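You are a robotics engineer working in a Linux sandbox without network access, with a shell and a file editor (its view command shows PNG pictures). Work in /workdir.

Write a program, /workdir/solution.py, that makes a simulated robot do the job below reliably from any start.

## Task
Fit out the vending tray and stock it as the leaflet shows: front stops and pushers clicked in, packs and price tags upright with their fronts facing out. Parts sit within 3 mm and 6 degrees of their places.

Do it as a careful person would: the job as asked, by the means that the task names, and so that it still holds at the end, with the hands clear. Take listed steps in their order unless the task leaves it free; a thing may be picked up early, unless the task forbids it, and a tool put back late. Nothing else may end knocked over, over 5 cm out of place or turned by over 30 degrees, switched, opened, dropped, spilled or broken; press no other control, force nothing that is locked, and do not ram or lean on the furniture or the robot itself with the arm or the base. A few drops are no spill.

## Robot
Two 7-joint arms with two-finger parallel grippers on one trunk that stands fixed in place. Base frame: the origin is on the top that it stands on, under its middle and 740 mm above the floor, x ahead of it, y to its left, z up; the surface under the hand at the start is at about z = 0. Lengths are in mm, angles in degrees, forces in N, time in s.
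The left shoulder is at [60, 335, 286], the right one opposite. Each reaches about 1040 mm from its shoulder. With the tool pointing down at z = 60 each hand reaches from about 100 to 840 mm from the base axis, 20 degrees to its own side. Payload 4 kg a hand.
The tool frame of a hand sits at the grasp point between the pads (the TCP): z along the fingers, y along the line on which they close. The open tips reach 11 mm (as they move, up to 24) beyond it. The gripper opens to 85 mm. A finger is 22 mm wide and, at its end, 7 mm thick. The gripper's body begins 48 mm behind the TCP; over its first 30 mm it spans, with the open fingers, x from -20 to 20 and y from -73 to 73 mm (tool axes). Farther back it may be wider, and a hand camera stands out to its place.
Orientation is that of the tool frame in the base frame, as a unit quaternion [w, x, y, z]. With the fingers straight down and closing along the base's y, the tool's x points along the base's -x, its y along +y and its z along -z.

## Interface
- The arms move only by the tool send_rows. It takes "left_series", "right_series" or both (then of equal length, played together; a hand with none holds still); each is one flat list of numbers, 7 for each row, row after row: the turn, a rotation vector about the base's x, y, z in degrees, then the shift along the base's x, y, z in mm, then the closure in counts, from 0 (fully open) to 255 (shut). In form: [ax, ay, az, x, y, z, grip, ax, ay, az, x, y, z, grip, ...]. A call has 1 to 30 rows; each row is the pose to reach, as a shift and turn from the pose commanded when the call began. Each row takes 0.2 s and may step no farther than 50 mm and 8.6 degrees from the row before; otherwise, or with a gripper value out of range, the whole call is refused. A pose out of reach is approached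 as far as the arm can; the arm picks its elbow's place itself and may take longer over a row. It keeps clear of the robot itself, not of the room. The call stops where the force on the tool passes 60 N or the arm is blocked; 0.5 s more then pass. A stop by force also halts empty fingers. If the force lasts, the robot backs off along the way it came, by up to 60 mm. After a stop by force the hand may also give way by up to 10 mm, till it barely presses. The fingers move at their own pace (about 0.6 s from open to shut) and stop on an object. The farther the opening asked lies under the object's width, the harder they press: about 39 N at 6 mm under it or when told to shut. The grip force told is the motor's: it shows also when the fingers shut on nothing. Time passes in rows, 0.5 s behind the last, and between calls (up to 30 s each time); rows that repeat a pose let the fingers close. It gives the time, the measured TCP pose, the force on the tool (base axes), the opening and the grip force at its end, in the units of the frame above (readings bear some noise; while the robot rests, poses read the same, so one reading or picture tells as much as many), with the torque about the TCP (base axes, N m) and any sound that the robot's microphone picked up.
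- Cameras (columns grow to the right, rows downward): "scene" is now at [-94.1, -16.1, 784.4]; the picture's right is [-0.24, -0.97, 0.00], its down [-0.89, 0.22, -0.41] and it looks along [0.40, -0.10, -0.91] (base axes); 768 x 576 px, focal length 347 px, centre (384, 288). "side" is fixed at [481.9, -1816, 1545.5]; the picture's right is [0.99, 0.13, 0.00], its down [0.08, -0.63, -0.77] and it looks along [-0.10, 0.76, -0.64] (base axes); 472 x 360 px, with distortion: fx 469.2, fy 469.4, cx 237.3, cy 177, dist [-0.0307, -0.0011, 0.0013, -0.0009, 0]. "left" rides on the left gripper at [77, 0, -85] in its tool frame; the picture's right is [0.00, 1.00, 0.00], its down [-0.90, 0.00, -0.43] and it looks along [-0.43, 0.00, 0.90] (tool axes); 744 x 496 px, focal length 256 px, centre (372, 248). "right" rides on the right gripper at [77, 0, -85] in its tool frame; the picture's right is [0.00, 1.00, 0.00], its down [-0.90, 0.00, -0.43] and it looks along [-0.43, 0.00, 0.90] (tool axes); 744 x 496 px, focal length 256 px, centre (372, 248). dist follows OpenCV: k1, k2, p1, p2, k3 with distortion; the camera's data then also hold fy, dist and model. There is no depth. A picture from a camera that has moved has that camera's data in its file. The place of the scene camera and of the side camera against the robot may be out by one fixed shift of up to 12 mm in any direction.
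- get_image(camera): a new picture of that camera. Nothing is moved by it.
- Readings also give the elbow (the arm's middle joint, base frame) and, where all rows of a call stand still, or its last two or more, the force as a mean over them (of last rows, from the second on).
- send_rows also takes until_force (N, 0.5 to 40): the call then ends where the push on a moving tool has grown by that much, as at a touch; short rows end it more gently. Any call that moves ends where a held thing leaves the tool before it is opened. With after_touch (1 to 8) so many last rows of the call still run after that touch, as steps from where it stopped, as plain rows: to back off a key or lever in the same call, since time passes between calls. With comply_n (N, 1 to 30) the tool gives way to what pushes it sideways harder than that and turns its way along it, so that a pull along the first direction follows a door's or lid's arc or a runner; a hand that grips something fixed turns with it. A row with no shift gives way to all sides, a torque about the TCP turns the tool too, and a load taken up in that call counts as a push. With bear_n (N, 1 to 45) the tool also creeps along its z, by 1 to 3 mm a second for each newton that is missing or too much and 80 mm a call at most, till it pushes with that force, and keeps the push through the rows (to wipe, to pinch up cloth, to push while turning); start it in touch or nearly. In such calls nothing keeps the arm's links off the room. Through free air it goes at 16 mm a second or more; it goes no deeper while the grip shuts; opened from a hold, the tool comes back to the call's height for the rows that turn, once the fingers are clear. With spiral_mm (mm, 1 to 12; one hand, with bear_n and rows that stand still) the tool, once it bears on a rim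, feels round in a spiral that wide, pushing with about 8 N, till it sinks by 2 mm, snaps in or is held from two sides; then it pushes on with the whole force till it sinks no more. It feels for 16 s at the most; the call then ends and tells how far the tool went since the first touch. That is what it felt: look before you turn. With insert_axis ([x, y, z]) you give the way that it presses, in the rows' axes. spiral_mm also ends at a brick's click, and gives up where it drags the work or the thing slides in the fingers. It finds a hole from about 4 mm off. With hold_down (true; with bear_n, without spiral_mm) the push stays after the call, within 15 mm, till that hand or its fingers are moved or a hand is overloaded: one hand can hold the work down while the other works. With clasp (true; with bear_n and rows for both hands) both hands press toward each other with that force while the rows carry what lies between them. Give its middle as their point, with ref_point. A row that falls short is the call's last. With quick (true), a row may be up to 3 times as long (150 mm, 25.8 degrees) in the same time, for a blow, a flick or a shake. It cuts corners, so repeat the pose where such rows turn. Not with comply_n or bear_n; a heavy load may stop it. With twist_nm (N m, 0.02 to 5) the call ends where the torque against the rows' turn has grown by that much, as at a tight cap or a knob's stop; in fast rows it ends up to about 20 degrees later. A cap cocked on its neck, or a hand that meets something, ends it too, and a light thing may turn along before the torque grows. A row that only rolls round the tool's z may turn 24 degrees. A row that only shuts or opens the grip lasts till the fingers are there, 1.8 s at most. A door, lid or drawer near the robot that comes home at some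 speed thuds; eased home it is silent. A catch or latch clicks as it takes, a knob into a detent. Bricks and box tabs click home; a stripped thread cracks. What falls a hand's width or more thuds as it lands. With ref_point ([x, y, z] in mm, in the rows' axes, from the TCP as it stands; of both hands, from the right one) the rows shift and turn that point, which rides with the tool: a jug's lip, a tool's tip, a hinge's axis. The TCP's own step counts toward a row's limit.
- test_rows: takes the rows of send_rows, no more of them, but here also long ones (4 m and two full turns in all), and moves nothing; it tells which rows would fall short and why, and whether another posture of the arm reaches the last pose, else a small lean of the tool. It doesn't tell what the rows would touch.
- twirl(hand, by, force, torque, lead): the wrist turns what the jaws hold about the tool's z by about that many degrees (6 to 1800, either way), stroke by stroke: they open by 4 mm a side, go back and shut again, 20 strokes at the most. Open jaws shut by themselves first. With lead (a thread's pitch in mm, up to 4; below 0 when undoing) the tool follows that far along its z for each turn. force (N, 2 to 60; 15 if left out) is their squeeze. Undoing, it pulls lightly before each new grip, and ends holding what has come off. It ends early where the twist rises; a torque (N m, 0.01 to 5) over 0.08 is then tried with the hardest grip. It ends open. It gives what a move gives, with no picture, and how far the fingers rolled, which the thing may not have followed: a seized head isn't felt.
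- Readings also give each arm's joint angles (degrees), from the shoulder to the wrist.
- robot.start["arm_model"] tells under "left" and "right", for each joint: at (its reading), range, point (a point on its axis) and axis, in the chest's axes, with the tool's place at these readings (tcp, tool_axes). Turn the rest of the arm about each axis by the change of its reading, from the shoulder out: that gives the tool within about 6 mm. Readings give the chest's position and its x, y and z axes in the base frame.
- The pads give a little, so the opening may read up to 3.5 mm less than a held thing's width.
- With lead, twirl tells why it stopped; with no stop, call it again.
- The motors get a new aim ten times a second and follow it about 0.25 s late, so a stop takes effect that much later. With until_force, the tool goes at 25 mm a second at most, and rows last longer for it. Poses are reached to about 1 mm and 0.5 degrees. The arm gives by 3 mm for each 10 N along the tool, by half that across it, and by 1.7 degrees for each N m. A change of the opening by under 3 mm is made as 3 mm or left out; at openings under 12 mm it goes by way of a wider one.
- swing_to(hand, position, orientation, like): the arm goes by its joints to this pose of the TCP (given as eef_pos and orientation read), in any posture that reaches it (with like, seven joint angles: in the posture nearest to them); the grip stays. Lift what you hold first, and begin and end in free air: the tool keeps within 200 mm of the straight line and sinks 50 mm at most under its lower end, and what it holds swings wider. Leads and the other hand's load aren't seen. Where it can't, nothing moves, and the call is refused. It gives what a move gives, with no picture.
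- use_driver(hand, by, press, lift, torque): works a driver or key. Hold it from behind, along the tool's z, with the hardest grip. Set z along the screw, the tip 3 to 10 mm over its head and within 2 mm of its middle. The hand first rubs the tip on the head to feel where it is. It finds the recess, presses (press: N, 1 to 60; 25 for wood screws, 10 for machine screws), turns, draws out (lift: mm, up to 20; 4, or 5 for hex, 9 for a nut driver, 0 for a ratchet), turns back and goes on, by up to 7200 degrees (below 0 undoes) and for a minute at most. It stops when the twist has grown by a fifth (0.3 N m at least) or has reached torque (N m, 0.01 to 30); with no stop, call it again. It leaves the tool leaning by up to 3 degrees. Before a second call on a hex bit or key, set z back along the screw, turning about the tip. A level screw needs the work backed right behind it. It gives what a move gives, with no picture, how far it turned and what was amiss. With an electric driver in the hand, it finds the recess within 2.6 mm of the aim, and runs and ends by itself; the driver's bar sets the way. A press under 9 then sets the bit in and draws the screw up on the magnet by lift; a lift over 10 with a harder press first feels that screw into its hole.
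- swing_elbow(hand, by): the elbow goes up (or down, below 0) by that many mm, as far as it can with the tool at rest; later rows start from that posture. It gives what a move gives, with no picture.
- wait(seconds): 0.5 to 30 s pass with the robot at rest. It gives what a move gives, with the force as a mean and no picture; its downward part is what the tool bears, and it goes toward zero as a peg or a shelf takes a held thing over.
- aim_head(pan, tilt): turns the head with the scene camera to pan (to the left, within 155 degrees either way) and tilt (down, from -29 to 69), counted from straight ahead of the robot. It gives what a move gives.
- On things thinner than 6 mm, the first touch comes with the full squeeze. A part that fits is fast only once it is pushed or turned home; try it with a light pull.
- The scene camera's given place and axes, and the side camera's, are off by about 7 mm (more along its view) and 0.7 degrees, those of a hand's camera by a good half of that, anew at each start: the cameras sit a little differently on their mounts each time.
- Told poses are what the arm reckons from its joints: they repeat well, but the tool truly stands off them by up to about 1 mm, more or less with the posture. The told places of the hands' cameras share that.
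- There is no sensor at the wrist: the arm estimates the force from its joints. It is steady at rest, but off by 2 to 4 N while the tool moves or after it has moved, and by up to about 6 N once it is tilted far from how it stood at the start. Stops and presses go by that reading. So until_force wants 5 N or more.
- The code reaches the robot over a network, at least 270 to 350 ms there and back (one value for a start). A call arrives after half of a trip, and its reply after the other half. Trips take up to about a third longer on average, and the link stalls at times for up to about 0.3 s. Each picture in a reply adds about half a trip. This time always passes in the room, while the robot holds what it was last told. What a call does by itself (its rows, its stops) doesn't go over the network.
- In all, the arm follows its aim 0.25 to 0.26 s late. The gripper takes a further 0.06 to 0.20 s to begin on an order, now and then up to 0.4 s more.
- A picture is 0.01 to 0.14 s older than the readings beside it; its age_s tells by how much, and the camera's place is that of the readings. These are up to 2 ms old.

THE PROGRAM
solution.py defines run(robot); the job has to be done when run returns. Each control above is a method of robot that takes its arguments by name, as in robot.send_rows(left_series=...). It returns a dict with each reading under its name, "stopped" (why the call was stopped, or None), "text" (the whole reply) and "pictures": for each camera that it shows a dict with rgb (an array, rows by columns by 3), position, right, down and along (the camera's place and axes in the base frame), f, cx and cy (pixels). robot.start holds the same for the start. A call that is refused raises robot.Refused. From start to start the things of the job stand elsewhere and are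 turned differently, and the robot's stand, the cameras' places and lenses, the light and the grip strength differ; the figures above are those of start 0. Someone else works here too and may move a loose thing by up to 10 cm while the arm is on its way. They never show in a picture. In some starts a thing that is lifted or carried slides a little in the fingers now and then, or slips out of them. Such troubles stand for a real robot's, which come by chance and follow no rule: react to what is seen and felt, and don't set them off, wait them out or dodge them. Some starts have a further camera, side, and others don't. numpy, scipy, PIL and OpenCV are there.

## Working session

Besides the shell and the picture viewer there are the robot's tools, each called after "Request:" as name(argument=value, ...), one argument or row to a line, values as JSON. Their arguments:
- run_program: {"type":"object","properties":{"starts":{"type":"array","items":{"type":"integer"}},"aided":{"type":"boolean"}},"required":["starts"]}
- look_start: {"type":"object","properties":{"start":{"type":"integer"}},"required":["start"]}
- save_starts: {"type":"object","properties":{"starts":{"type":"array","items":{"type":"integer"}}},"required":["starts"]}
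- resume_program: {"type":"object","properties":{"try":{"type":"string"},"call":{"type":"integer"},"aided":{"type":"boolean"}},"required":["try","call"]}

Start 0 reads:
clock: 0.0
left_eef_pos: [427.9, 166.1, 319.6]
left_orientation: [-0.001, 0.001, 1.0, 0.0]
left_wrist_force: [0.0, 0.0, 0.0]
left_wrist_torque: [0.0, 0.0, 0.0]
left_finger_gap: 85.2
left_finger_force: 0.0
left_joint angles: [-1.6, 16.2, -33.9, 88.1, 9.1, 78.6, 147.0]
left_elbow: [174.1, 339.9, 691.0]
right_eef_pos: [438.7, -137.1, 280.8]
right_orientation: [0.001, 0.0, 1.0, 0.001]
right_wrist_force: [0.0, 0.0, 0.0]
right_wrist_torque: [0.0, 0.0, 0.0]
right_finger_gap: 85.2
right_finger_force: 0.0
right_joint angles: [-0.2, 21.7, -38.4, 89.7, 13.8, 73.3, 139.8]
right_elbow: [212.0, -336.9, 678.0]
chest position: [0.1, 0.1, 285.9]
chest axes: [[1.0, -0.0002, 0.0], [0.0002, 1.0, 0.0], [0.0, 0.0, 1.0]]
head pan, tilt: [-13.8, 65.9]
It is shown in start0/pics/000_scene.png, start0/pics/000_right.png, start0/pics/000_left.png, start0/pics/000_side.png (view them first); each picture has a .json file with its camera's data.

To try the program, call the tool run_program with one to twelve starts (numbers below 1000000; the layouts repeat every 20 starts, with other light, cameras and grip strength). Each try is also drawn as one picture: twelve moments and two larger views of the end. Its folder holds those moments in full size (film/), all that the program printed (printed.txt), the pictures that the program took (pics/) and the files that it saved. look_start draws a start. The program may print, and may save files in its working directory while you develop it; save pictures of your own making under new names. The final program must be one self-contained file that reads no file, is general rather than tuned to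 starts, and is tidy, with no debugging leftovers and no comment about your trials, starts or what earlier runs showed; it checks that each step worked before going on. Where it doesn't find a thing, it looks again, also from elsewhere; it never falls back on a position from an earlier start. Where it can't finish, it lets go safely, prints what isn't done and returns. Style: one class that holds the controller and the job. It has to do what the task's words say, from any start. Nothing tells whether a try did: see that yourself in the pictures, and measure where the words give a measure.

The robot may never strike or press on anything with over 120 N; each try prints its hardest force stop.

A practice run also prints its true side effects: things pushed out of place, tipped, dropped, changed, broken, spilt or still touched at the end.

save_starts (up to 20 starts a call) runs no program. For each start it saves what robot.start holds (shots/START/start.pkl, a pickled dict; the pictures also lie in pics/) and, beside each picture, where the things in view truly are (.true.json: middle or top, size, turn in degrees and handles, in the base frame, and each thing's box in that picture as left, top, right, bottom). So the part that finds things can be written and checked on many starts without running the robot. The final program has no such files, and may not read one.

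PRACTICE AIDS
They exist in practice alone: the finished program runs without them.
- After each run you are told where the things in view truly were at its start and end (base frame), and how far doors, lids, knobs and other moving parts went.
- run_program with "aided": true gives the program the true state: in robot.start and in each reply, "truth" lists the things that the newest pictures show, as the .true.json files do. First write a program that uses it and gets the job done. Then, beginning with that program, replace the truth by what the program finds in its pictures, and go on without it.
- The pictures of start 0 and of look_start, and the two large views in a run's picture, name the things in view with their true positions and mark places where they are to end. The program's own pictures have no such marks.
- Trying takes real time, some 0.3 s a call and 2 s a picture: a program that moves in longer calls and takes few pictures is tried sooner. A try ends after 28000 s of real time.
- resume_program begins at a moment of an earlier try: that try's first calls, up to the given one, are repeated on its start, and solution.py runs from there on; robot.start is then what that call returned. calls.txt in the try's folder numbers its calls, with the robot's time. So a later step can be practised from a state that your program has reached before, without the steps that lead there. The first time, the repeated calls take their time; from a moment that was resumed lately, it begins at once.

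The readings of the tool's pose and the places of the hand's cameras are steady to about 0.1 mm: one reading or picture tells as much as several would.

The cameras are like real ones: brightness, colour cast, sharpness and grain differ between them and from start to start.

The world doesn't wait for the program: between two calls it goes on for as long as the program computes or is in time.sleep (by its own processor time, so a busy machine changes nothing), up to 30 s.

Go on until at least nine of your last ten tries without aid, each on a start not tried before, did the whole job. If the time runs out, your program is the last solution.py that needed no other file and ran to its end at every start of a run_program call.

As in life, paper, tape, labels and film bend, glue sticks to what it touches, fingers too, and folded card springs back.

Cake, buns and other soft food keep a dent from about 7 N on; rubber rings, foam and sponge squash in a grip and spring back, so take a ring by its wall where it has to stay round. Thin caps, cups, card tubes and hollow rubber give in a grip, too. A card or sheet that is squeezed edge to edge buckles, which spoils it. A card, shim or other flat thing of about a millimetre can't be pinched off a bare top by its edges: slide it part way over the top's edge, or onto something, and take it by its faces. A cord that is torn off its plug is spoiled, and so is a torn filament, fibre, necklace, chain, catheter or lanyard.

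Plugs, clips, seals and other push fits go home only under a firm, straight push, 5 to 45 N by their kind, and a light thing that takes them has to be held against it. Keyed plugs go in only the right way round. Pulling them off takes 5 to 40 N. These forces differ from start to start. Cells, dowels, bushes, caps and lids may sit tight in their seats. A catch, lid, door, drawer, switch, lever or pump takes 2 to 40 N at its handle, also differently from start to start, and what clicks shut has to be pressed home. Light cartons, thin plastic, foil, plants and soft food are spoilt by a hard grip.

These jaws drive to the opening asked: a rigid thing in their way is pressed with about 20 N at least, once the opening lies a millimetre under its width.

```bash
cd /workdir; ls -laR . | head -50; cat start0/pics/*.json | head -200; nproc; free -g
```

```text
.:
total 16
drwxr-xr-x  4 agent agent 4096 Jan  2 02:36 .
drwxr-xr-x 22 root  root  4096 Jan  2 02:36 ..
drwxr-xr-x  2 agent agent 4096 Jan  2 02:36 pics
drwxr-xr-x  3 agent agent 4096 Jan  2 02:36 start0

./pics:
total 8
drwxr-xr-x 2 agent agent 4096 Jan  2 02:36 .
drwxr-xr-x 4 agent agent 4096 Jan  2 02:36 ..

./start0:
total 12
drwxr-xr-x 3 agent agent 4096 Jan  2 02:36 .
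drwxr-xr-x 4 agent agent 4096 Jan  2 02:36 ..
drwxr-xr-x 2 agent agent 4096 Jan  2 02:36 pics

./start0/pics:
total 1800
drwxr-xr-x 2 agent agent   4096 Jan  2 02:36 .
drwxr-xr-x 3 agent agent   4096 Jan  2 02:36 ..
-rw-r--r-- 1 agent agent    192 Jan  1  1970 000_left.json
-rw-r--r-- 1 agent agent 516102 Jan  1  1970 000_left.png
-rw-r--r-- 1 agent agent    190 Jan  1  1970 000_right.json
-rw-r--r-- 1 agent agent 499509 Jan  1  1970 000_right.png
-rw-r--r-- 1 agent agent    196 Jan  1  1970 000_scene.json
-rw-r--r-- 1 agent agent 541403 Jan  1  1970 000_scene.png
-rw-r--r-- 1 agent agent    275 Jan  1  1970 000_side.json
-rw-r--r-- 1 agent agent 253828 Jan  1  1970 000_side.png
{"position": [351.9, 166.3, 404.1], "right": [0.0017, 1.0, 0.0005], "down": [0.9034, -0.0018, 0.4288], "along": [0.4288, -0.0002, -0.9034], "f": 256.1, "cx": 372.0, "cy": 248.0, "age_s": 0.03}{"position": [360.4, -137.0, 365.4], "right": [0.0002, 1.0, 0.0027], "down": [0.902, -0.0014, 0.4318], "along": [0.4318, 0.0023, -0.902], "f": 256.1, "cx": 372.0, "cy": 248.0, "age_s": 0.02}{"position": [-94.1, -16.1, 784.4], "right": [-0.2386, -0.9711, 0.0], "down": [-0.8865, 0.2178, -0.4082], "along": [0.3965, -0.0974, -0.9129], "f": 347.1, "cx": 384.0, "cy": 288.0, "age_s": 0.039}{"position": [481.9, -1816.0, 1545.5], "right": [0.992, 0.126, 0.0], "down": [0.0806, -0.6345, -0.7687], "along": [-0.0968, 0.7626, -0.6396], "f": 469.2, "cx": 237.3, "cy": 177.0, "fy": 469.4, "dist": [-0.0307, -0.0011, 0.0013, -0.0009, 0], "model": "radial", "age_s": 0.041}2
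               total        used        free      shared  buff/cache   available
Mem:               3           0           3           0           0           3
Swap:              0           0           0
```

View /workdir/start0/pics/000_scene.png

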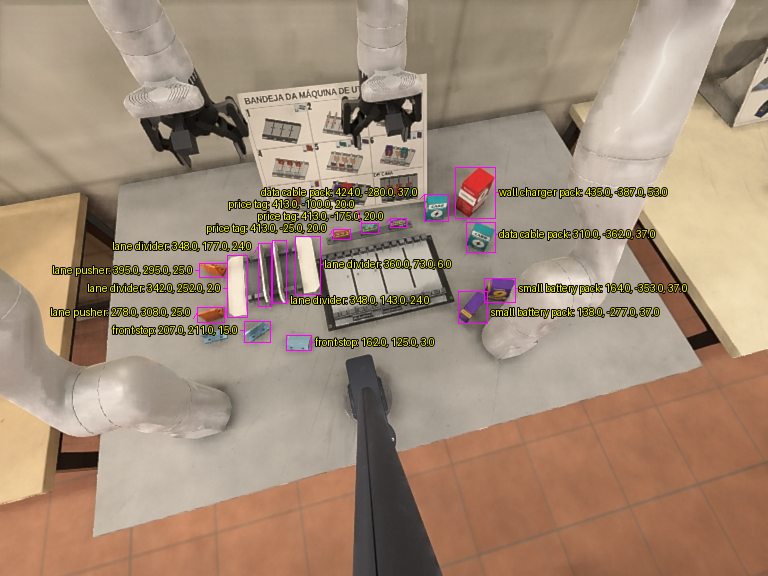

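View /workdir/start0/pics/000_right.png

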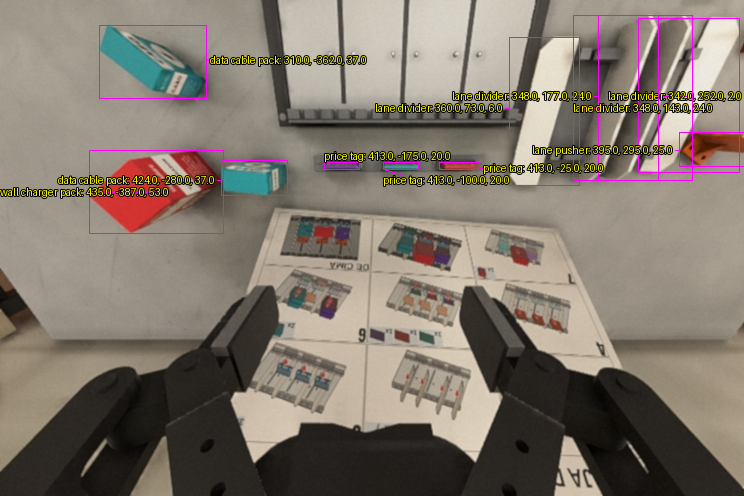

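View /workdir/start0/pics/000_left.png

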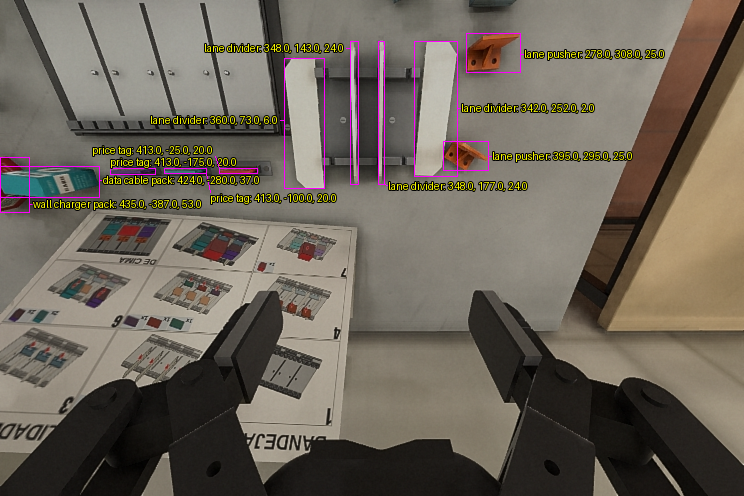

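View /workdir/start0/pics/000_side.png

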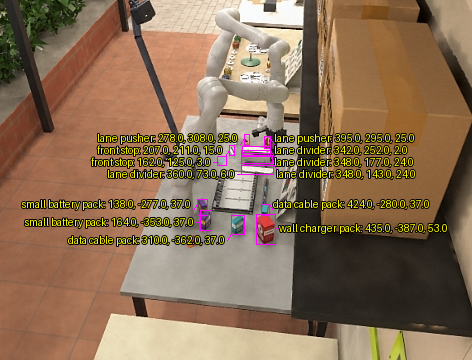

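Request:
save_starts(
  starts=[0,1,2,3,4,5,6,7,8,9,10,11,12,13,14,15,16,17,18,19],
)

```text
shots/0: start.pkl, pics/000_scene.true.json, pics/000_right.true.json, pics/000_left.true.json, pics/000_side.true.json
shots/1: start.pkl, pics/000_scene.true.json, pics/000_right.true.json, pics/000_left.true.json
shots/2: start.pkl, pics/000_scene.true.json, pics/000_right.true.json, pics/000_left.true.json
shots/3: start.pkl, pics/000_scene.true.json, pics/000_right.true.json, pics/000_left.true.json
shots/4: start.pkl, pics/000_scene.true.json, pics/000_right.true.json, pics/000_left.true.json
shots/5: start.pkl, pics/000_scene.true.json, pics/000_right.true.json, pics/000_left.true.json, pics/000_side.true.json
shots/6: start.pkl, pics/000_scene.true.json, pics/000_right.true.json, pics/000_left.true.json
shots/7: start.pkl, pics/000_scene.true.json, pics/000_right.true.json, pics/000_left.true.json, pics/000_side.true.json
shots/8: start.pkl, pics/000_scene.true.json, pics/000_right.true.json, pics/000_left.true.json, pics/000_side.true.json
shots/9: start.pkl, pics/000_scene.true.json, pics/000_right.true.json, pics/000_left.true.json, pics/000_side.true.json
shots/10: start.pkl, pics/000_scene.true.json, pics/000_right.true.json, pics/000_left.true.json, pics/000_side.true.json
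shots/11: start.pkl, pics/000_scene.true.json, pics/000_right.true.json, pics/000_left.true.json, pics/000_side.true.json
shots/12: start.pkl, pics/000_scene.true.json, pics/000_right.true.json, pics/000_left.true.json
shots/13: start.pkl, pics/000_scene.true.json, pics/000_right.true.json, pics/000_left.true.json
shots/14: start.pkl, pics/000_scene.true.json, pics/000_right.true.json, pics/000_left.true.json
shots/15: start.pkl, pics/000_scene.true.json, pics/000_right.true.json, pics/000_left.true.json, pics/000_side.true.json
shots/16: start.pkl, pics/000_scene.true.json, pics/000_right.true.json, pics/000_left.true.json, pics/000_side.true.json
shots/17: start.pkl, pics/000_scene.true.json, pics/000_right.true.json, pics/000_left.true.json
shots/18: start.pkl, pics/000_scene.true.json, pics/000_right.true.json, pics/000_left.true.json
shots/19: start.pkl, pics/000_scene.true.json, pics/000_right.true.json, pics/000_left.true.json, pics/000_side.true.json
```

```bash
cd /workdir; ls -R shots/0; python3 -c "
import pickle,json
d=pickle.load(open('shots/0/start.pkl','rb'))
for k,v in d.items():
    if k=='pictures':
        for c,p in v.items(): print(c,{a:(b.shape if a=='rgb' else b) for a,b in p.items()})
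    else: print(k,':',v)
"; cat shots/0/pics/000_scene.true.json
```

```text
shots/0:
pics
start.pkl

shots/0/pics:
000_left.json
000_left.png
000_left.true.json
000_right.json
000_right.png
000_right.true.json
000_scene.json
000_scene.png
000_scene.true.json
000_side.json
000_side.png
000_side.true.json
stopped : None
text : clock: 0.0
left_eef_pos: [427.9, 166.1, 319.6]
left_orientation: [-0.001, 0.001, 1.0, 0.0]
left_wrist_force: [0.0, 0.0, 0.0]
left_wrist_torque: [0.0, 0.0, 0.0]
left_finger_gap: 85.2
left_finger_force: 0.0
left_joint angles: [-1.6, 16.2, -33.9, 88.1, 9.1, 78.6, 147.0]
left_elbow: [174.1, 339.9, 691.0]
right_eef_pos: [438.7, -137.1, 280.8]
right_orientation: [0.001, 0.0, 1.0, 0.001]
right_wrist_force: [0.0, 0.0, 0.0]
right_wrist_torque: [0.0, 0.0, 0.0]
right_finger_gap: 85.2
right_finger_force: 0.0
right_joint angles: [-0.2, 21.7, -38.4, 89.7, 13.8, 73.3, 139.8]
right_elbow: [212.0, -336.9, 678.0]
chest position: [0.1, 0.1, 285.9]
chest axes: [[1.0, -0.0002, 0.0], [0.0002, 1.0, 0.0], [0.0, 0.0, 1.0]]
head pan, tilt: [-13.8, 65.9]
clock : 0.0
left_eef_pos : [427.9, 166.1, 319.6]
left_orientation : [-0.001, 0.001, 1.0, 0.0]
left_wrist_force : [0.0, 0.0, 0.0]
left_wrist_torque : [0.0, 0.0, 0.0]
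left_finger_gap : 85.2
left_finger_force : 0.0
left_joint angles : [-1.6, 16.2, -33.9, 88.1, 9.1, 78.6, 147.0]
left_elbow : [174.1, 339.9, 691.0]
right_eef_pos : [438.7, -137.1, 280.8]
right_orientation : [0.001, 0.0, 1.0, 0.001]
right_wrist_force : [0.0, 0.0, 0.0]
right_wrist_torque : [0.0, 0.0, 0.0]
right_finger_gap : 85.2
right_finger_force : 0.0
right_joint angles : [-0.2, 21.7, -38.4, 89.7, 13.8, 73.3, 139.8]
right_elbow : [212.0, -336.9, 678.0]
chest position : [0.1, 0.1, 285.9]
chest axes : [[1.0, -0.0002, 0.0], [0.0002, 1.0, 0.0], [0.0, 0.0, 1.0]]
head pan, tilt : [-13.8, 65.9]
scene {'position': array([-94.1, -16.1, 784.4]), 'right': array([-0.2386, -0.9711,  0.    ]), 'down': array([-0.8865,  0.2178, -0.4082]), 'along': array([ 0.3965, -0.0974, -0.9129]), 'f': 347.1, 'cx': 384.0, 'cy': 288.0, 'age_s': 0.039, 'rgb': (576, 768, 3)}
right {'position': array([ 360.4, -137. ,  365.4]), 'right': array([2.0e-04, 1.0e+00, 2.7e-03]), 'down': array([ 0.902 , -0.0014,  0.4318]), 'along': array([ 0.4318,  0.0023, -0.902 ]), 'f': 256.1, 'cx': 372.0, 'cy': 248.0, 'age_s': 0.02, 'rgb': (496, 744, 3)}
left {'position': array([351.9, 166.3, 404.1]), 'right': array([1.7e-03, 1.0e+00, 5.0e-04]), 'down': array([ 0.9034, -0.0018,  0.4288]), 'along': array([ 4.288e-01, -2.000e-04, -9.034e-01]), 'f': 256.1, 'cx': 372.0, 'cy': 248.0, 'age_s': 0.03, 'rgb': (496, 744, 3)}
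side {'position': array([  481.9, -1816. ,  1545.5]), 'right': array([0.992, 0.126, 0.   ]), 'down': array([ 0.0806, -0.6345, -0.7687]), 'along': array([-0.0968,  0.7626, -0.6396]), 'f': 469.2, 'cx': 237.3, 'cy': 177.0, 'fy': 469.4, 'dist': array([-0.0307, -0.0011,  0.0013, -0.0009,  0.    ]), 'model': 'radial', 'age_s': 0.041, 'rgb': (360, 472, 3)}
arm_model : {'left': {'at': [-1.62, 16.19, -33.9, 88.13, 9.08, 78.57, 147.05], 'range': [[-175.0, 175.0], [-126.0, 126.0], [-175.0, 175.0], [2.0, 145.0], [-175.0, 175.0], [-117.0, 117.0], [-175.0, 175.0]], 'point': [[60.0, 330.0, -128.3], [59.8, 335.4, 0.0], [118.3, 343.4, 202.1], [173.7, 339.7, 405.1], [341.6, 222.9, 364.4], [428.5, 166.2, 343.2], [428.1, 166.1, 175.7]], 'axis': [[0.0, 0.0, -1.0], [-0.0283, 0.9996, 0.0], [0.2788, 0.0079, 0.9603], [0.5118, 0.8449, -0.1555], [0.8212, -0.5343, -0.2001], [0.5452, 0.8383, -0.0009], [-0.0021, 0.0003, -1.0]], 'slides': [False, False, False, False, False, False, False], 'tcp': [427.8, 166.1, 33.7], 'tool_axes': [[-1.0, 0.0015, 0.0021], [0.0015, 1.0, 0.0003], [-0.0021, 0.0003, -1.0]]}, 'right': {'at': [-0.25, 21.72, -38.45, 89.68, 13.84, 73.35, 139.84], 'range': [[-175.0, 175.0], [-126.0, 126.0], [-175.0, 175.0], [2.0, 145.0], [-175.0, 175.0], [-117.0, 117.0], [-175.0, 175.0]], 'point': [[60.0, -330.0, -128.3], [60.0, -335.4, 0.0], [137.8, -342.1, 195.5], [212.0, -337.4, 392.4], [361.0, -203.5, 334.6], [438.4, -137.8, 304.4], [438.5, -137.3, 137.0]], 'axis': [[0.0, 0.0, 1.0], [0.0044, 1.0, 0.0], [-0.37, 0.0016, -0.929], [-0.5743, 0.7857, 0.2301], [-0.7324, -0.6186, 0.2845], [-0.6451, 0.7641, 0.0008], [-0.0011, -0.002, 1.0]], 'slides': [False, False, False, False, False, False, False], 'tcp': [438.7, -137.0, -5.1], 'tool_axes': [[-1.0, -0.0002, -0.0011], [-0.0002, 1.0, 0.002], [0.0011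, 0.002, -1.0]]}}
{"time_s": 0.0, "things": [{"name": "lane divider", "centre": [342.0, 252.0, 2.0], "size": [4.0, 163.0, 40.0], "yaw": 88.0, "tilt": 90, "foot_top_z": [0.0, 4.0], "box": [227, 255, 247, 317]}, {"name": "lane divider", "centre": [348.0, 177.0, 24.0], "size": [4.0, 163.0, 40.0], "yaw": -90.0, "tilt": 0, "foot_top_z": [4.0, 44.0], "box": [258, 243, 271, 306]}, {"name": "lane divider", "centre": [348.0, 143.0, 24.0], "size": [4.0, 163.0, 40.0], "yaw": -90.0, "tilt": 0, "foot_top_z": [4.0, 44.0], "box": [272, 240, 286, 303]}, {"name": "lane divider", "centre": [360.0, 73.0, 6.0], "size": [4.0, 163.0, 40.0], "yaw": 128.0, "tilt": 90, "foot_top_z": [4.0, 8.0], "box": [295, 236, 320, 294]}, {"name": "price tag", "centre": [413.0, -175.0, 20.0], "size": [42.0, 4.0, 32.0], "yaw": -90.0, "tilt": 0, "foot_top_z": [4.0, 36.0], "box": [390, 218, 406, 227]}, {"name": "small battery pack", "centre": [164.0, -353.0, 37.0], "size": [50.0, 25.0, 74.0], "yaw": -111.0, "tilt": 0, "foot_top_z": [0.0, 74.0], "box": [484, 278, 515, 302]}, {"name": "small battery pack", "centre": [138.0, -277.0, 37.0], "size": [50.0, 25.0, 74.0], "yaw": -56.0, "tilt": 0, "foot_top_z": [0.0, 74.0], "box": [458, 291, 487, 323]}, {"name": "price tag", "centre": [413.0, -25.0, 20.0], "size": [42.0, 4.0, 32.0], "yaw": -90.0, "tilt": 0, "foot_top_z": [4.0, 36.0], "box": [333, 229, 350, 239]}, {"name": "wall charger pack", "centre": [435.0, -387.0, 53.0], "size": [68.0, 50.0, 105.0], "yaw": -58.0, "tilt": 0, "foot_top_z": [0.0, 105.0], "box": [455, 167, 495, 218]}, {"name": "price tag", "centre": [413.0, -100.0, 20.0], "size": [42.0, 4.0, 32.0], "yaw": -90.0, "tilt": 0, "foot_top_z": [4.0, 36.0], "box": [361, 223, 378, 233]}, {"name": "data cable pack", "centre": [424.0, -280.0, 37.0], "size": [50.0, 25.0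, 74.0], "yaw": -96.0, "tilt": 0, "foot_top_z": [0.0, 74.0], "box": [424, 194, 448, 221]}, {"name": "data cable pack", "centre": [310.0, -362.0, 37.0], "size": [50.0, 25.0, 74.0], "yaw": -131.0, "tilt": 0, "foot_top_z": [0.0, 74.0], "box": [466, 222, 495, 252]}, {"name": "front stop", "centre": [162.0, 125.0, 3.0], "size": [50.0, 14.0, 30.0], "yaw": 72.0, "tilt": 116, "foot_top_z": [-10.0, 16.0], "box": [286, 335, 311, 350]}, {"name": "lane pusher", "centre": [278.0, 308.0, 25.0], "size": [40.0, 25.0, 50.0], "yaw": -86.0, "tilt": 0, "foot_top_z": [0.0, 50.0], "box": [197, 307, 224, 322]}, {"name": "front stop", "centre": [207.0, 211.0, 15.0], "size": [50.0, 14.0, 30.0], "yaw": -65.0, "tilt": 0, "foot_top_z": [0.0, 30.0], "box": [244, 321, 270, 342]}, {"name": "lane pusher", "centre": [395.0, 295.0, 25.0], "size": [40.0, 25.0, 50.0], "yaw": -119.0, "tilt": 0, "foot_top_z": [0.0, 50.0], "box": [199, 263, 227, 277]}]}
```

```bash
cd /workdir; cat > lst.py <<'E'
import json,glob,sys
def things(s):
    out={}
    for f in glob.glob(f'shots/{s}/pics/*.true.json'):
        j=json.load(open(f))
        for k in j:
            if k not in('time_s','things'): print('extra',k,j[k])
        for t in j['things']:
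            out[(t['name'],tuple(t['centre']))]=t
    return [out[k] for k in sorted(out)]
if __name__=='__main__':
  for s in map(int,sys.argv[1:]):
    print('start',s)
    for t in things(s):
        print('  ',t['name'],t['centre'],t['size'],t['yaw'],t['tilt'],{k:v for k,v in t.items() if k not in('name','centre','size','yaw','tilt','box','foot_top_z')})
E
python3 lst.py 0 1 2 3 4 5 6 7 8 9
```

```text
start 0
   data cable pack [310.0, -362.0, 37.0] [50.0, 25.0, 74.0] -131.0 0 {}
   data cable pack [424.0, -280.0, 37.0] [50.0, 25.0, 74.0] -96.0 0 {}
   front stop [162.0, 125.0, 3.0] [50.0, 14.0, 30.0] 72.0 116 {}
   front stop [207.0, 211.0, 15.0] [50.0, 14.0, 30.0] -65.0 0 {}
   lane divider [342.0, 252.0, 2.0] [4.0, 163.0, 40.0] 88.0 90 {}
   lane divider [348.0, 143.0, 24.0] [4.0, 163.0, 40.0] -90.0 0 {}
   lane divider [348.0, 177.0, 24.0] [4.0, 163.0, 40.0] -90.0 0 {}
   lane divider [360.0, 73.0, 6.0] [4.0, 163.0, 40.0] 128.0 90 {}
   lane pusher [278.0, 308.0, 25.0] [40.0, 25.0, 50.0] -86.0 0 {}
   lane pusher [395.0, 295.0, 25.0] [40.0, 25.0, 50.0] -119.0 0 {}
   price tag [413.0, -175.0, 20.0] [42.0, 4.0, 32.0] -90.0 0 {}
   price tag [413.0, -100.0, 20.0] [42.0, 4.0, 32.0] -90.0 0 {}
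   price tag [413.0, -25.0, 20.0] [42.0, 4.0, 32.0] -90.0 0 {}
   small battery pack [138.0, -277.0, 37.0] [50.0, 25.0, 74.0] -56.0 0 {}
   small battery pack [164.0, -353.0, 37.0] [50.0, 25.0, 74.0] -111.0 0 {}
   wall charger pack [435.0, -387.0, 53.0] [68.0, 50.0, 105.0] -58.0 0 {}
start 1
   data cable pack [375.0, -210.0, 37.0] [50.0, 25.0, 74.0] -121.0 0 {}
   data cable pack [438.0, -198.0, 37.0] [50.0, 25.0, 74.0] -66.0 0 {}
   front stop [155.0, 184.0, 15.0] [50.0, 14.0, 30.0] -62.0 0 {}
   front stop [282.0, 230.0, 15.0] [50.0, 14.0, 30.0] -101.0 0 {}
   lane divider [395.0, 319.0, 24.0] [4.0, 163.0, 40.0] -80.0 0 {}
   lane divider [397.0, 243.0, 24.0] [4.0, 163.0, 40.0] -90.0 0 {}
   lane divider [398.0, 277.0, 24.0] [4.0, 163.0, 40.0] -90.0 0 {}
   lane divider [408.0, 181.0, 20.0] [4.0, 163.0, 40.0] -97.0 0 {}
   lane pusher [372.0, 377.0, 25.0] [40.0, 25.0, 50.0] -64.0 0 {}
   lane pusher [526.0, 346.0, 25.0] [40.0, 25.0, 50.0] -118.0 0 {}
   price tag [463.0, -75.0, 20.0] [42.0, 4.0, 32.0] -90.0 0 {}
   price tag [463.0, 0.0, 20.0] [42.0, 4.0, 32.0] -90.0 0 {}
   price tag [463.0, 75.0, 20.0] [42.0, 4.0, 32.0] -90.0 0 {}
   small battery pack [181.0, -234.0, 37.0] [50.0, 25.0, 74.0] -127.0 0 {}
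   small battery pack [286.0, -227.0, 37.0] [50.0, 25.0, 74.0] 103.0 0 {}
   wall charger pack [503.0, -381.0, 53.0] [68.0, 50.0, 105.0] 72.0 0 {}
start 2
   data cable pack [390.0, -391.0, 37.0] [50.0, 25.0, 74.0] 126.0 0 {}
   data cable pack [471.0, -294.0, 37.0] [50.0, 25.0, 74.0] -149.0 0 {}
   front stop [159.0, 74.0, 15.0] [50.0, 14.0, 30.0] -78.0 0 {}
   front stop [165.0, -2.0, 3.0] [50.0, 14.0, 30.0] 11.0 116 {}
   lane divider [398.0, 143.0, 24.0] [4.0, 163.0, 40.0] -90.0 0 {}
   lane divider [398.0, 177.0, 24.0] [4.0, 163.0, 40.0] -90.0 0 {}
   lane divider [398.0, 211.0, 24.0] [4.0, 163.0, 40.0] -90.0 0 {}
   lane divider [412.0, 69.0, 5.0] [4.0, 163.0, 40.0] -90.0 84 {}
   lane pusher [344.0, 324.0, 25.0] [40.0, 25.0, 50.0] -115.0 0 {}
   lane pusher [500.0, 252.0, 25.0] [40.0, 25.0, 50.0] -108.0 0 {}
   price tag [463.0, -175.0, 20.0] [42.0, 4.0, 32.0] -90.0 0 {}
   price tag [463.0, -100.0, 20.0] [42.0, 4.0, 32.0] -90.0 0 {}
   price tag [463.0, -25.0, 20.0] [42.0, 4.0, 32.0] -90.0 0 {}
   small battery pack [156.0, -217.0, 37.0] [50.0, 25.0, 74.0] -53.0 0 {}
   small battery pack [197.0, -388.0, 37.0] [50.0, 25.0, 74.0] -52.0 0 {}
   wall charger pack [403.0, -480.0, 53.0] [68.0, 50.0, 105.0] -79.0 0 {}
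start 3
   data cable pack [226.0, -464.0, 37.0] [50.0, 25.0, 74.0] -113.0 0 {}
   data cable pack [322.0, -377.0, 37.0] [50.0, 25.0, 74.0] -110.0 0 {}
   front stop [135.0, 31.0, 15.0] [50.0, 14.0, 30.0] -85.0 0 {}
   front stop [212.0, 98.0, 3.0] [50.0, 14.0, 30.0] -1.0 116 {}
   lane divider [330.0, 193.0, 20.0] [4.0, 163.0, 40.0] -87.0 0 {}
   lane divider [346.0, 22.0, 20.0] [4.0, 163.0, 40.0] -91.0 0 {}
   lane divider [348.0, 59.0, 24.0] [4.0, 163.0, 40.0] -90.0 0 {}
   lane divider [348.0, 127.0, 24.0] [4.0, 163.0, 40.0] -90.0 0 {}
   lane pusher [290.0, 275.0, 25.0] [40.0, 25.0, 50.0] -95.0 0 {}
   lane pusher [380.0, 286.0, 25.0] [40.0, 25.0, 50.0] -74.0 0 {}
   price tag [413.0, -225.0, 20.0] [42.0, 4.0, 32.0] -90.0 0 {}
   price tag [413.0, -150.0, 20.0] [42.0, 4.0, 32.0] -90.0 0 {}
   price tag [413.0, -75.0, 20.0] [42.0, 4.0, 32.0] -90.0 0 {}
   small battery pack [143.0, -384.0, 37.0] [50.0, 25.0, 74.0] -90.0 0 {}
   small battery pack [198.0, -377.0, 37.0] [50.0, 25.0, 74.0] 170.0 0 {}
   wall charger pack [443.0, -496.0, 53.0] [68.0, 50.0, 105.0] -80.0 0 {}
start 4
   data cable pack [404.0, -190.0, 37.0] [50.0, 25.0, 74.0] -77.0 0 {}
   data cable pack [411.0, -273.0, 37.0] [50.0, 25.0, 74.0] -126.0 0 {}
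   front stop [177.0, 332.0, 3.0] [50.0, 14.0, 30.0] -121.0 116 {}
   front stop [208.0, 211.0, 3.0] [50.0, 14.0, 30.0] -87.0 116 {}
   lane divider [342.0, 277.0, 24.0] [4.0, 163.0, 40.0] -90.0 0 {}
   lane divider [348.0, 209.0, 24.0] [4.0, 163.0, 40.0] -90.0 0 {}
   lane divider [348.0, 243.0, 24.0] [4.0, 163.0, 40.0] -90.0 0 {}
   lane divider [357.0, 346.0, 20.0] [4.0, 163.0, 40.0] -95.0 0 {}
   lane pusher [296.0, 432.0, 25.0] [40.0, 25.0, 50.0] -103.0 0 {}
   lane pusher [512.0, 299.0, 25.0] [40.0, 25.0, 50.0] -105.0 0 {}
   price tag [413.0, -75.0, 20.0] [42.0, 4.0, 32.0] -90.0 0 {}
   price tag [413.0, 0.0, 20.0] [42.0, 4.0, 32.0] -90.0 0 {}
   price tag [413.0, 75.0, 20.0] [42.0, 4.0, 32.0] -90.0 0 {}
   small battery pack [162.0, -224.0, 37.0] [50.0, 25.0, 74.0] -94.0 0 {}
   small battery pack [237.0, -289.0, 37.0] [50.0, 25.0, 74.0] -79.0 0 {}
   wall charger pack [332.0, -396.0, 53.0] [68.0, 50.0, 105.0] -78.0 0 {}
start 5
   data cable pack [302.0, -294.0, 37.0] [50.0, 25.0, 74.0] 99.0 0 {}
   data cable pack [424.0, -342.0, 37.0] [50.0, 25.0, 74.0] -108.0 0 {}
   front stop [120.0, 105.0, 3.0] [50.0, 14.0, 30.0] -173.0 116 {}
   front stop [192.0, 205.0, 15.0] [50.0, 14.0, 30.0] -121.0 0 {}
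   lane divider [384.0, 127.0, 20.0] [4.0, 163.0, 40.0] -93.0 0 {}
   lane divider [398.0, 193.0, 24.0] [4.0, 163.0, 40.0] -90.0 0 {}
   lane divider [398.0, 227.0, 24.0] [4.0, 163.0, 40.0] -90.0 0 {}
   lane divider [422.0, 299.0, 20.0] [4.0, 163.0, 40.0] -88.0 0 {}
   lane pusher [369.0, 377.0, 25.0] [40.0, 25.0, 50.0] -104.0 0 {}
   lane pusher [455.0, 352.0, 25.0] [40.0, 25.0, 50.0] -105.0 0 {}
   price tag [463.0, -125.0, 20.0] [42.0, 4.0, 32.0] -90.0 0 {}
   price tag [463.0, -50.0, 20.0] [42.0, 4.0, 32.0] -90.0 0 {}
   price tag [463.0, 25.0, 20.0] [42.0, 4.0, 32.0] -90.0 0 {}
   small battery pack [150.0, -241.0, 37.0] [50.0, 25.0, 74.0] 155.0 0 {}
   small battery pack [241.0, -318.0, 37.0] [50.0, 25.0, 74.0] -27.0 0 {}
   wall charger pack [434.0, -444.0, 53.0] [68.0, 50.0, 105.0] -112.0 0 {}
start 6
   data cable pack [298.0, -369.0, 37.0] [50.0, 25.0, 74.0] -84.0 0 {}
   data cable pack [428.0, -248.0, 37.0] [50.0, 25.0, 74.0] -58.0 0 {}
   front stop [219.0, 249.0, 15.0] [50.0, 14.0, 30.0] -82.0 0 {}
   front stop [237.0, 144.0, 3.0] [50.0, 14.0, 30.0] -156.0 116 {}
   lane divider [398.0, 159.0, 24.0] [4.0, 163.0, 40.0] -90.0 0 {}
   lane divider [398.0, 193.0, 24.0] [4.0, 163.0, 40.0] -90.0 0 {}
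   lane divider [398.0, 227.0, 24.0] [4.0, 163.0, 40.0] -90.0 0 {}
   lane divider [429.0, 298.0, 20.0] [4.0, 163.0, 40.0] -91.0 0 {}
   lane pusher [236.0, 317.0, 25.0] [40.0, 25.0, 50.0] -82.0 0 {}
   lane pusher [421.0, 376.0, 25.0] [40.0, 25.0, 50.0] -66.0 0 {}
   price tag [463.0, -125.0, 20.0] [42.0, 4.0, 32.0] -90.0 0 {}
   price tag [463.0, -50.0, 20.0] [42.0, 4.0, 32.0] -90.0 0 {}
   price tag [463.0, 25.0, 20.0] [42.0, 4.0, 32.0] -90.0 0 {}
   small battery pack [146.0, -172.0, 37.0] [50.0, 25.0, 74.0] -107.0 0 {}
   small battery pack [254.0, -280.0, 37.0] [50.0, 25.0, 74.0] -94.0 0 {}
   wall charger pack [432.0, -344.0, 53.0] [68.0, 50.0, 105.0] -107.0 0 {}
start 7
   data cable pack [388.0, -330.0, 37.0] [50.0, 25.0, 74.0] -84.0 0 {}
   data cable pack [455.0, -322.0, 37.0] [50.0, 25.0, 74.0] -117.0 0 {}
   front stop [171.0, 67.0, 3.0] [50.0, 14.0, 30.0] -109.0 116 {}
   front stop [262.0, 203.0, 15.0] [50.0, 14.0, 30.0] -74.0 0 {}
   lane divider [398.0, 109.0, 24.0] [4.0, 163.0, 40.0] -90.0 0 {}
   lane divider [398.0, 143.0, 24.0] [4.0, 163.0, 40.0] -90.0 0 {}
   lane divider [398.0, 177.0, 24.0] [4.0, 163.0, 40.0] -90.0 0 {}
   lane divider [410.0, 249.0, 2.0] [4.0, 163.0, 40.0] 73.0 90 {}
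   lane pusher [238.0, 320.0, 25.0] [40.0, 25.0, 50.0] -70.0 0 {}
   lane pusher [572.0, 175.0, 25.0] [40.0, 25.0, 50.0] -114.0 0 {}
   price tag [463.0, -175.0, 20.0] [42.0, 4.0, 32.0] -90.0 0 {}
   price tag [463.0, -100.0, 20.0] [42.0, 4.0, 32.0] -90.0 0 {}
   price tag [463.0, -25.0, 20.0] [42.0, 4.0, 32.0] -90.0 0 {}
   small battery pack [236.0, -325.0, 37.0] [50.0, 25.0, 74.0] -79.0 0 {}
   small battery pack [290.0, -349.0, 37.0] [50.0, 25.0, 74.0] -110.0 0 {}
   wall charger pack [351.0, -503.0, 53.0] [68.0, 50.0, 105.0] -96.0 0 {}
start 8
   data cable pack [335.0, -162.0, 37.0] [50.0, 25.0, 74.0] -88.0 0 {}
   data cable pack [342.0, -257.0, 37.0] [50.0, 25.0, 74.0] -106.0 0 {}
   front stop [154.0, 297.0, 15.0] [50.0, 14.0, 30.0] -112.0 0 {}
   front stop [208.0, 252.0, 15.0] [50.0, 14.0, 30.0] -80.0 0 {}
   lane divider [398.0, 259.0, 24.0] [4.0, 163.0, 40.0] -90.0 0 {}
   lane divider [398.0, 293.0, 24.0] [4.0, 163.0, 40.0] -90.0 0 {}
   lane divider [398.0, 327.0, 24.0] [4.0, 163.0, 40.0] -90.0 0 {}
   lane divider [401.0, 402.0, 2.0] [4.0, 163.0, 40.0] 87.0 90 {}
   lane pusher [367.0, 462.0, 25.0] [40.0, 25.0, 50.0] -87.0 0 {}
   lane pusher [435.0, 445.0, 25.0] [40.0, 25.0, 50.0] -86.0 0 {}
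   price tag [463.0, -25.0, 20.0] [42.0, 4.0, 32.0] -90.0 0 {}
   price tag [463.0, 50.0, 20.0] [42.0, 4.0, 32.0] -90.0 0 {}
   price tag [463.0, 125.0, 20.0] [42.0, 4.0, 32.0] -90.0 0 {}
   small battery pack [202.0, -166.0, 37.0] [50.0, 25.0, 74.0] -120.0 0 {}
   small battery pack [286.0, -185.0, 37.0] [50.0, 25.0, 74.0] -90.0 0 {}
   wall charger pack [424.0, -213.0, 53.0] [68.0, 50.0, 105.0] -84.0 0 {}
start 9
   data cable pack [334.0, -304.0, 37.0] [50.0, 25.0, 74.0] -55.0 0 {}
   data cable pack [435.0, -262.0, 37.0] [50.0, 25.0, 74.0] 117.0 0 {}
   front stop [212.0, 256.0, 15.0] [50.0, 14.0, 30.0] -68.0 0 {}
   front stop [234.0, 183.0, 15.0] [50.0, 14.0, 30.0] -80.0 0 {}
   lane divider [385.0, 129.0, 20.0] [4.0, 163.0, 40.0] -90.0 0 {}
   lane divider [398.0, 193.0, 24.0] [4.0, 163.0, 40.0] -90.0 0 {}
   lane divider [398.0, 227.0, 24.0] [4.0, 163.0, 40.0] -90.0 0 {}
   lane divider [406.0, 289.0, 20.0] [4.0, 163.0, 40.0] -92.0 0 {}
   lane pusher [380.0, 331.0, 25.0] [40.0, 25.0, 50.0] -94.0 0 {}
   lane pusher [473.0, 373.0, 25.0] [40.0, 25.0, 50.0] -108.0 0 {}
   price tag [463.0, -125.0, 20.0] [42.0, 4.0, 32.0] -90.0 0 {}
   price tag [463.0, -50.0, 20.0] [42.0, 4.0, 32.0] -90.0 0 {}
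   price tag [463.0, 25.0, 20.0] [42.0, 4.0, 32.0] -90.0 0 {}
   small battery pack [161.0, -207.0, 37.0] [50.0, 25.0, 74.0] -127.0 0 {}
   small battery pack [167.0, -316.0, 37.0] [50.0, 25.0, 74.0] -73.0 0 {}
   wall charger pack [398.0, -437.0, 53.0] [68.0, 50.0, 105.0] -112.0 0 {}
```

```bash
cd /workdir; python3 -c "
from PIL import Image
for g in range(5):
    W=Image.new('RGB',(768*2,576*2))
    for i in range(4):
        W.paste(Image.open(f'shots/{g*4+i}/pics/000_scene.png'),(768*(i%2),576*(i//2)))
    W.save(f'pics/m{g}.png')
"
```

```text
(no output)
```

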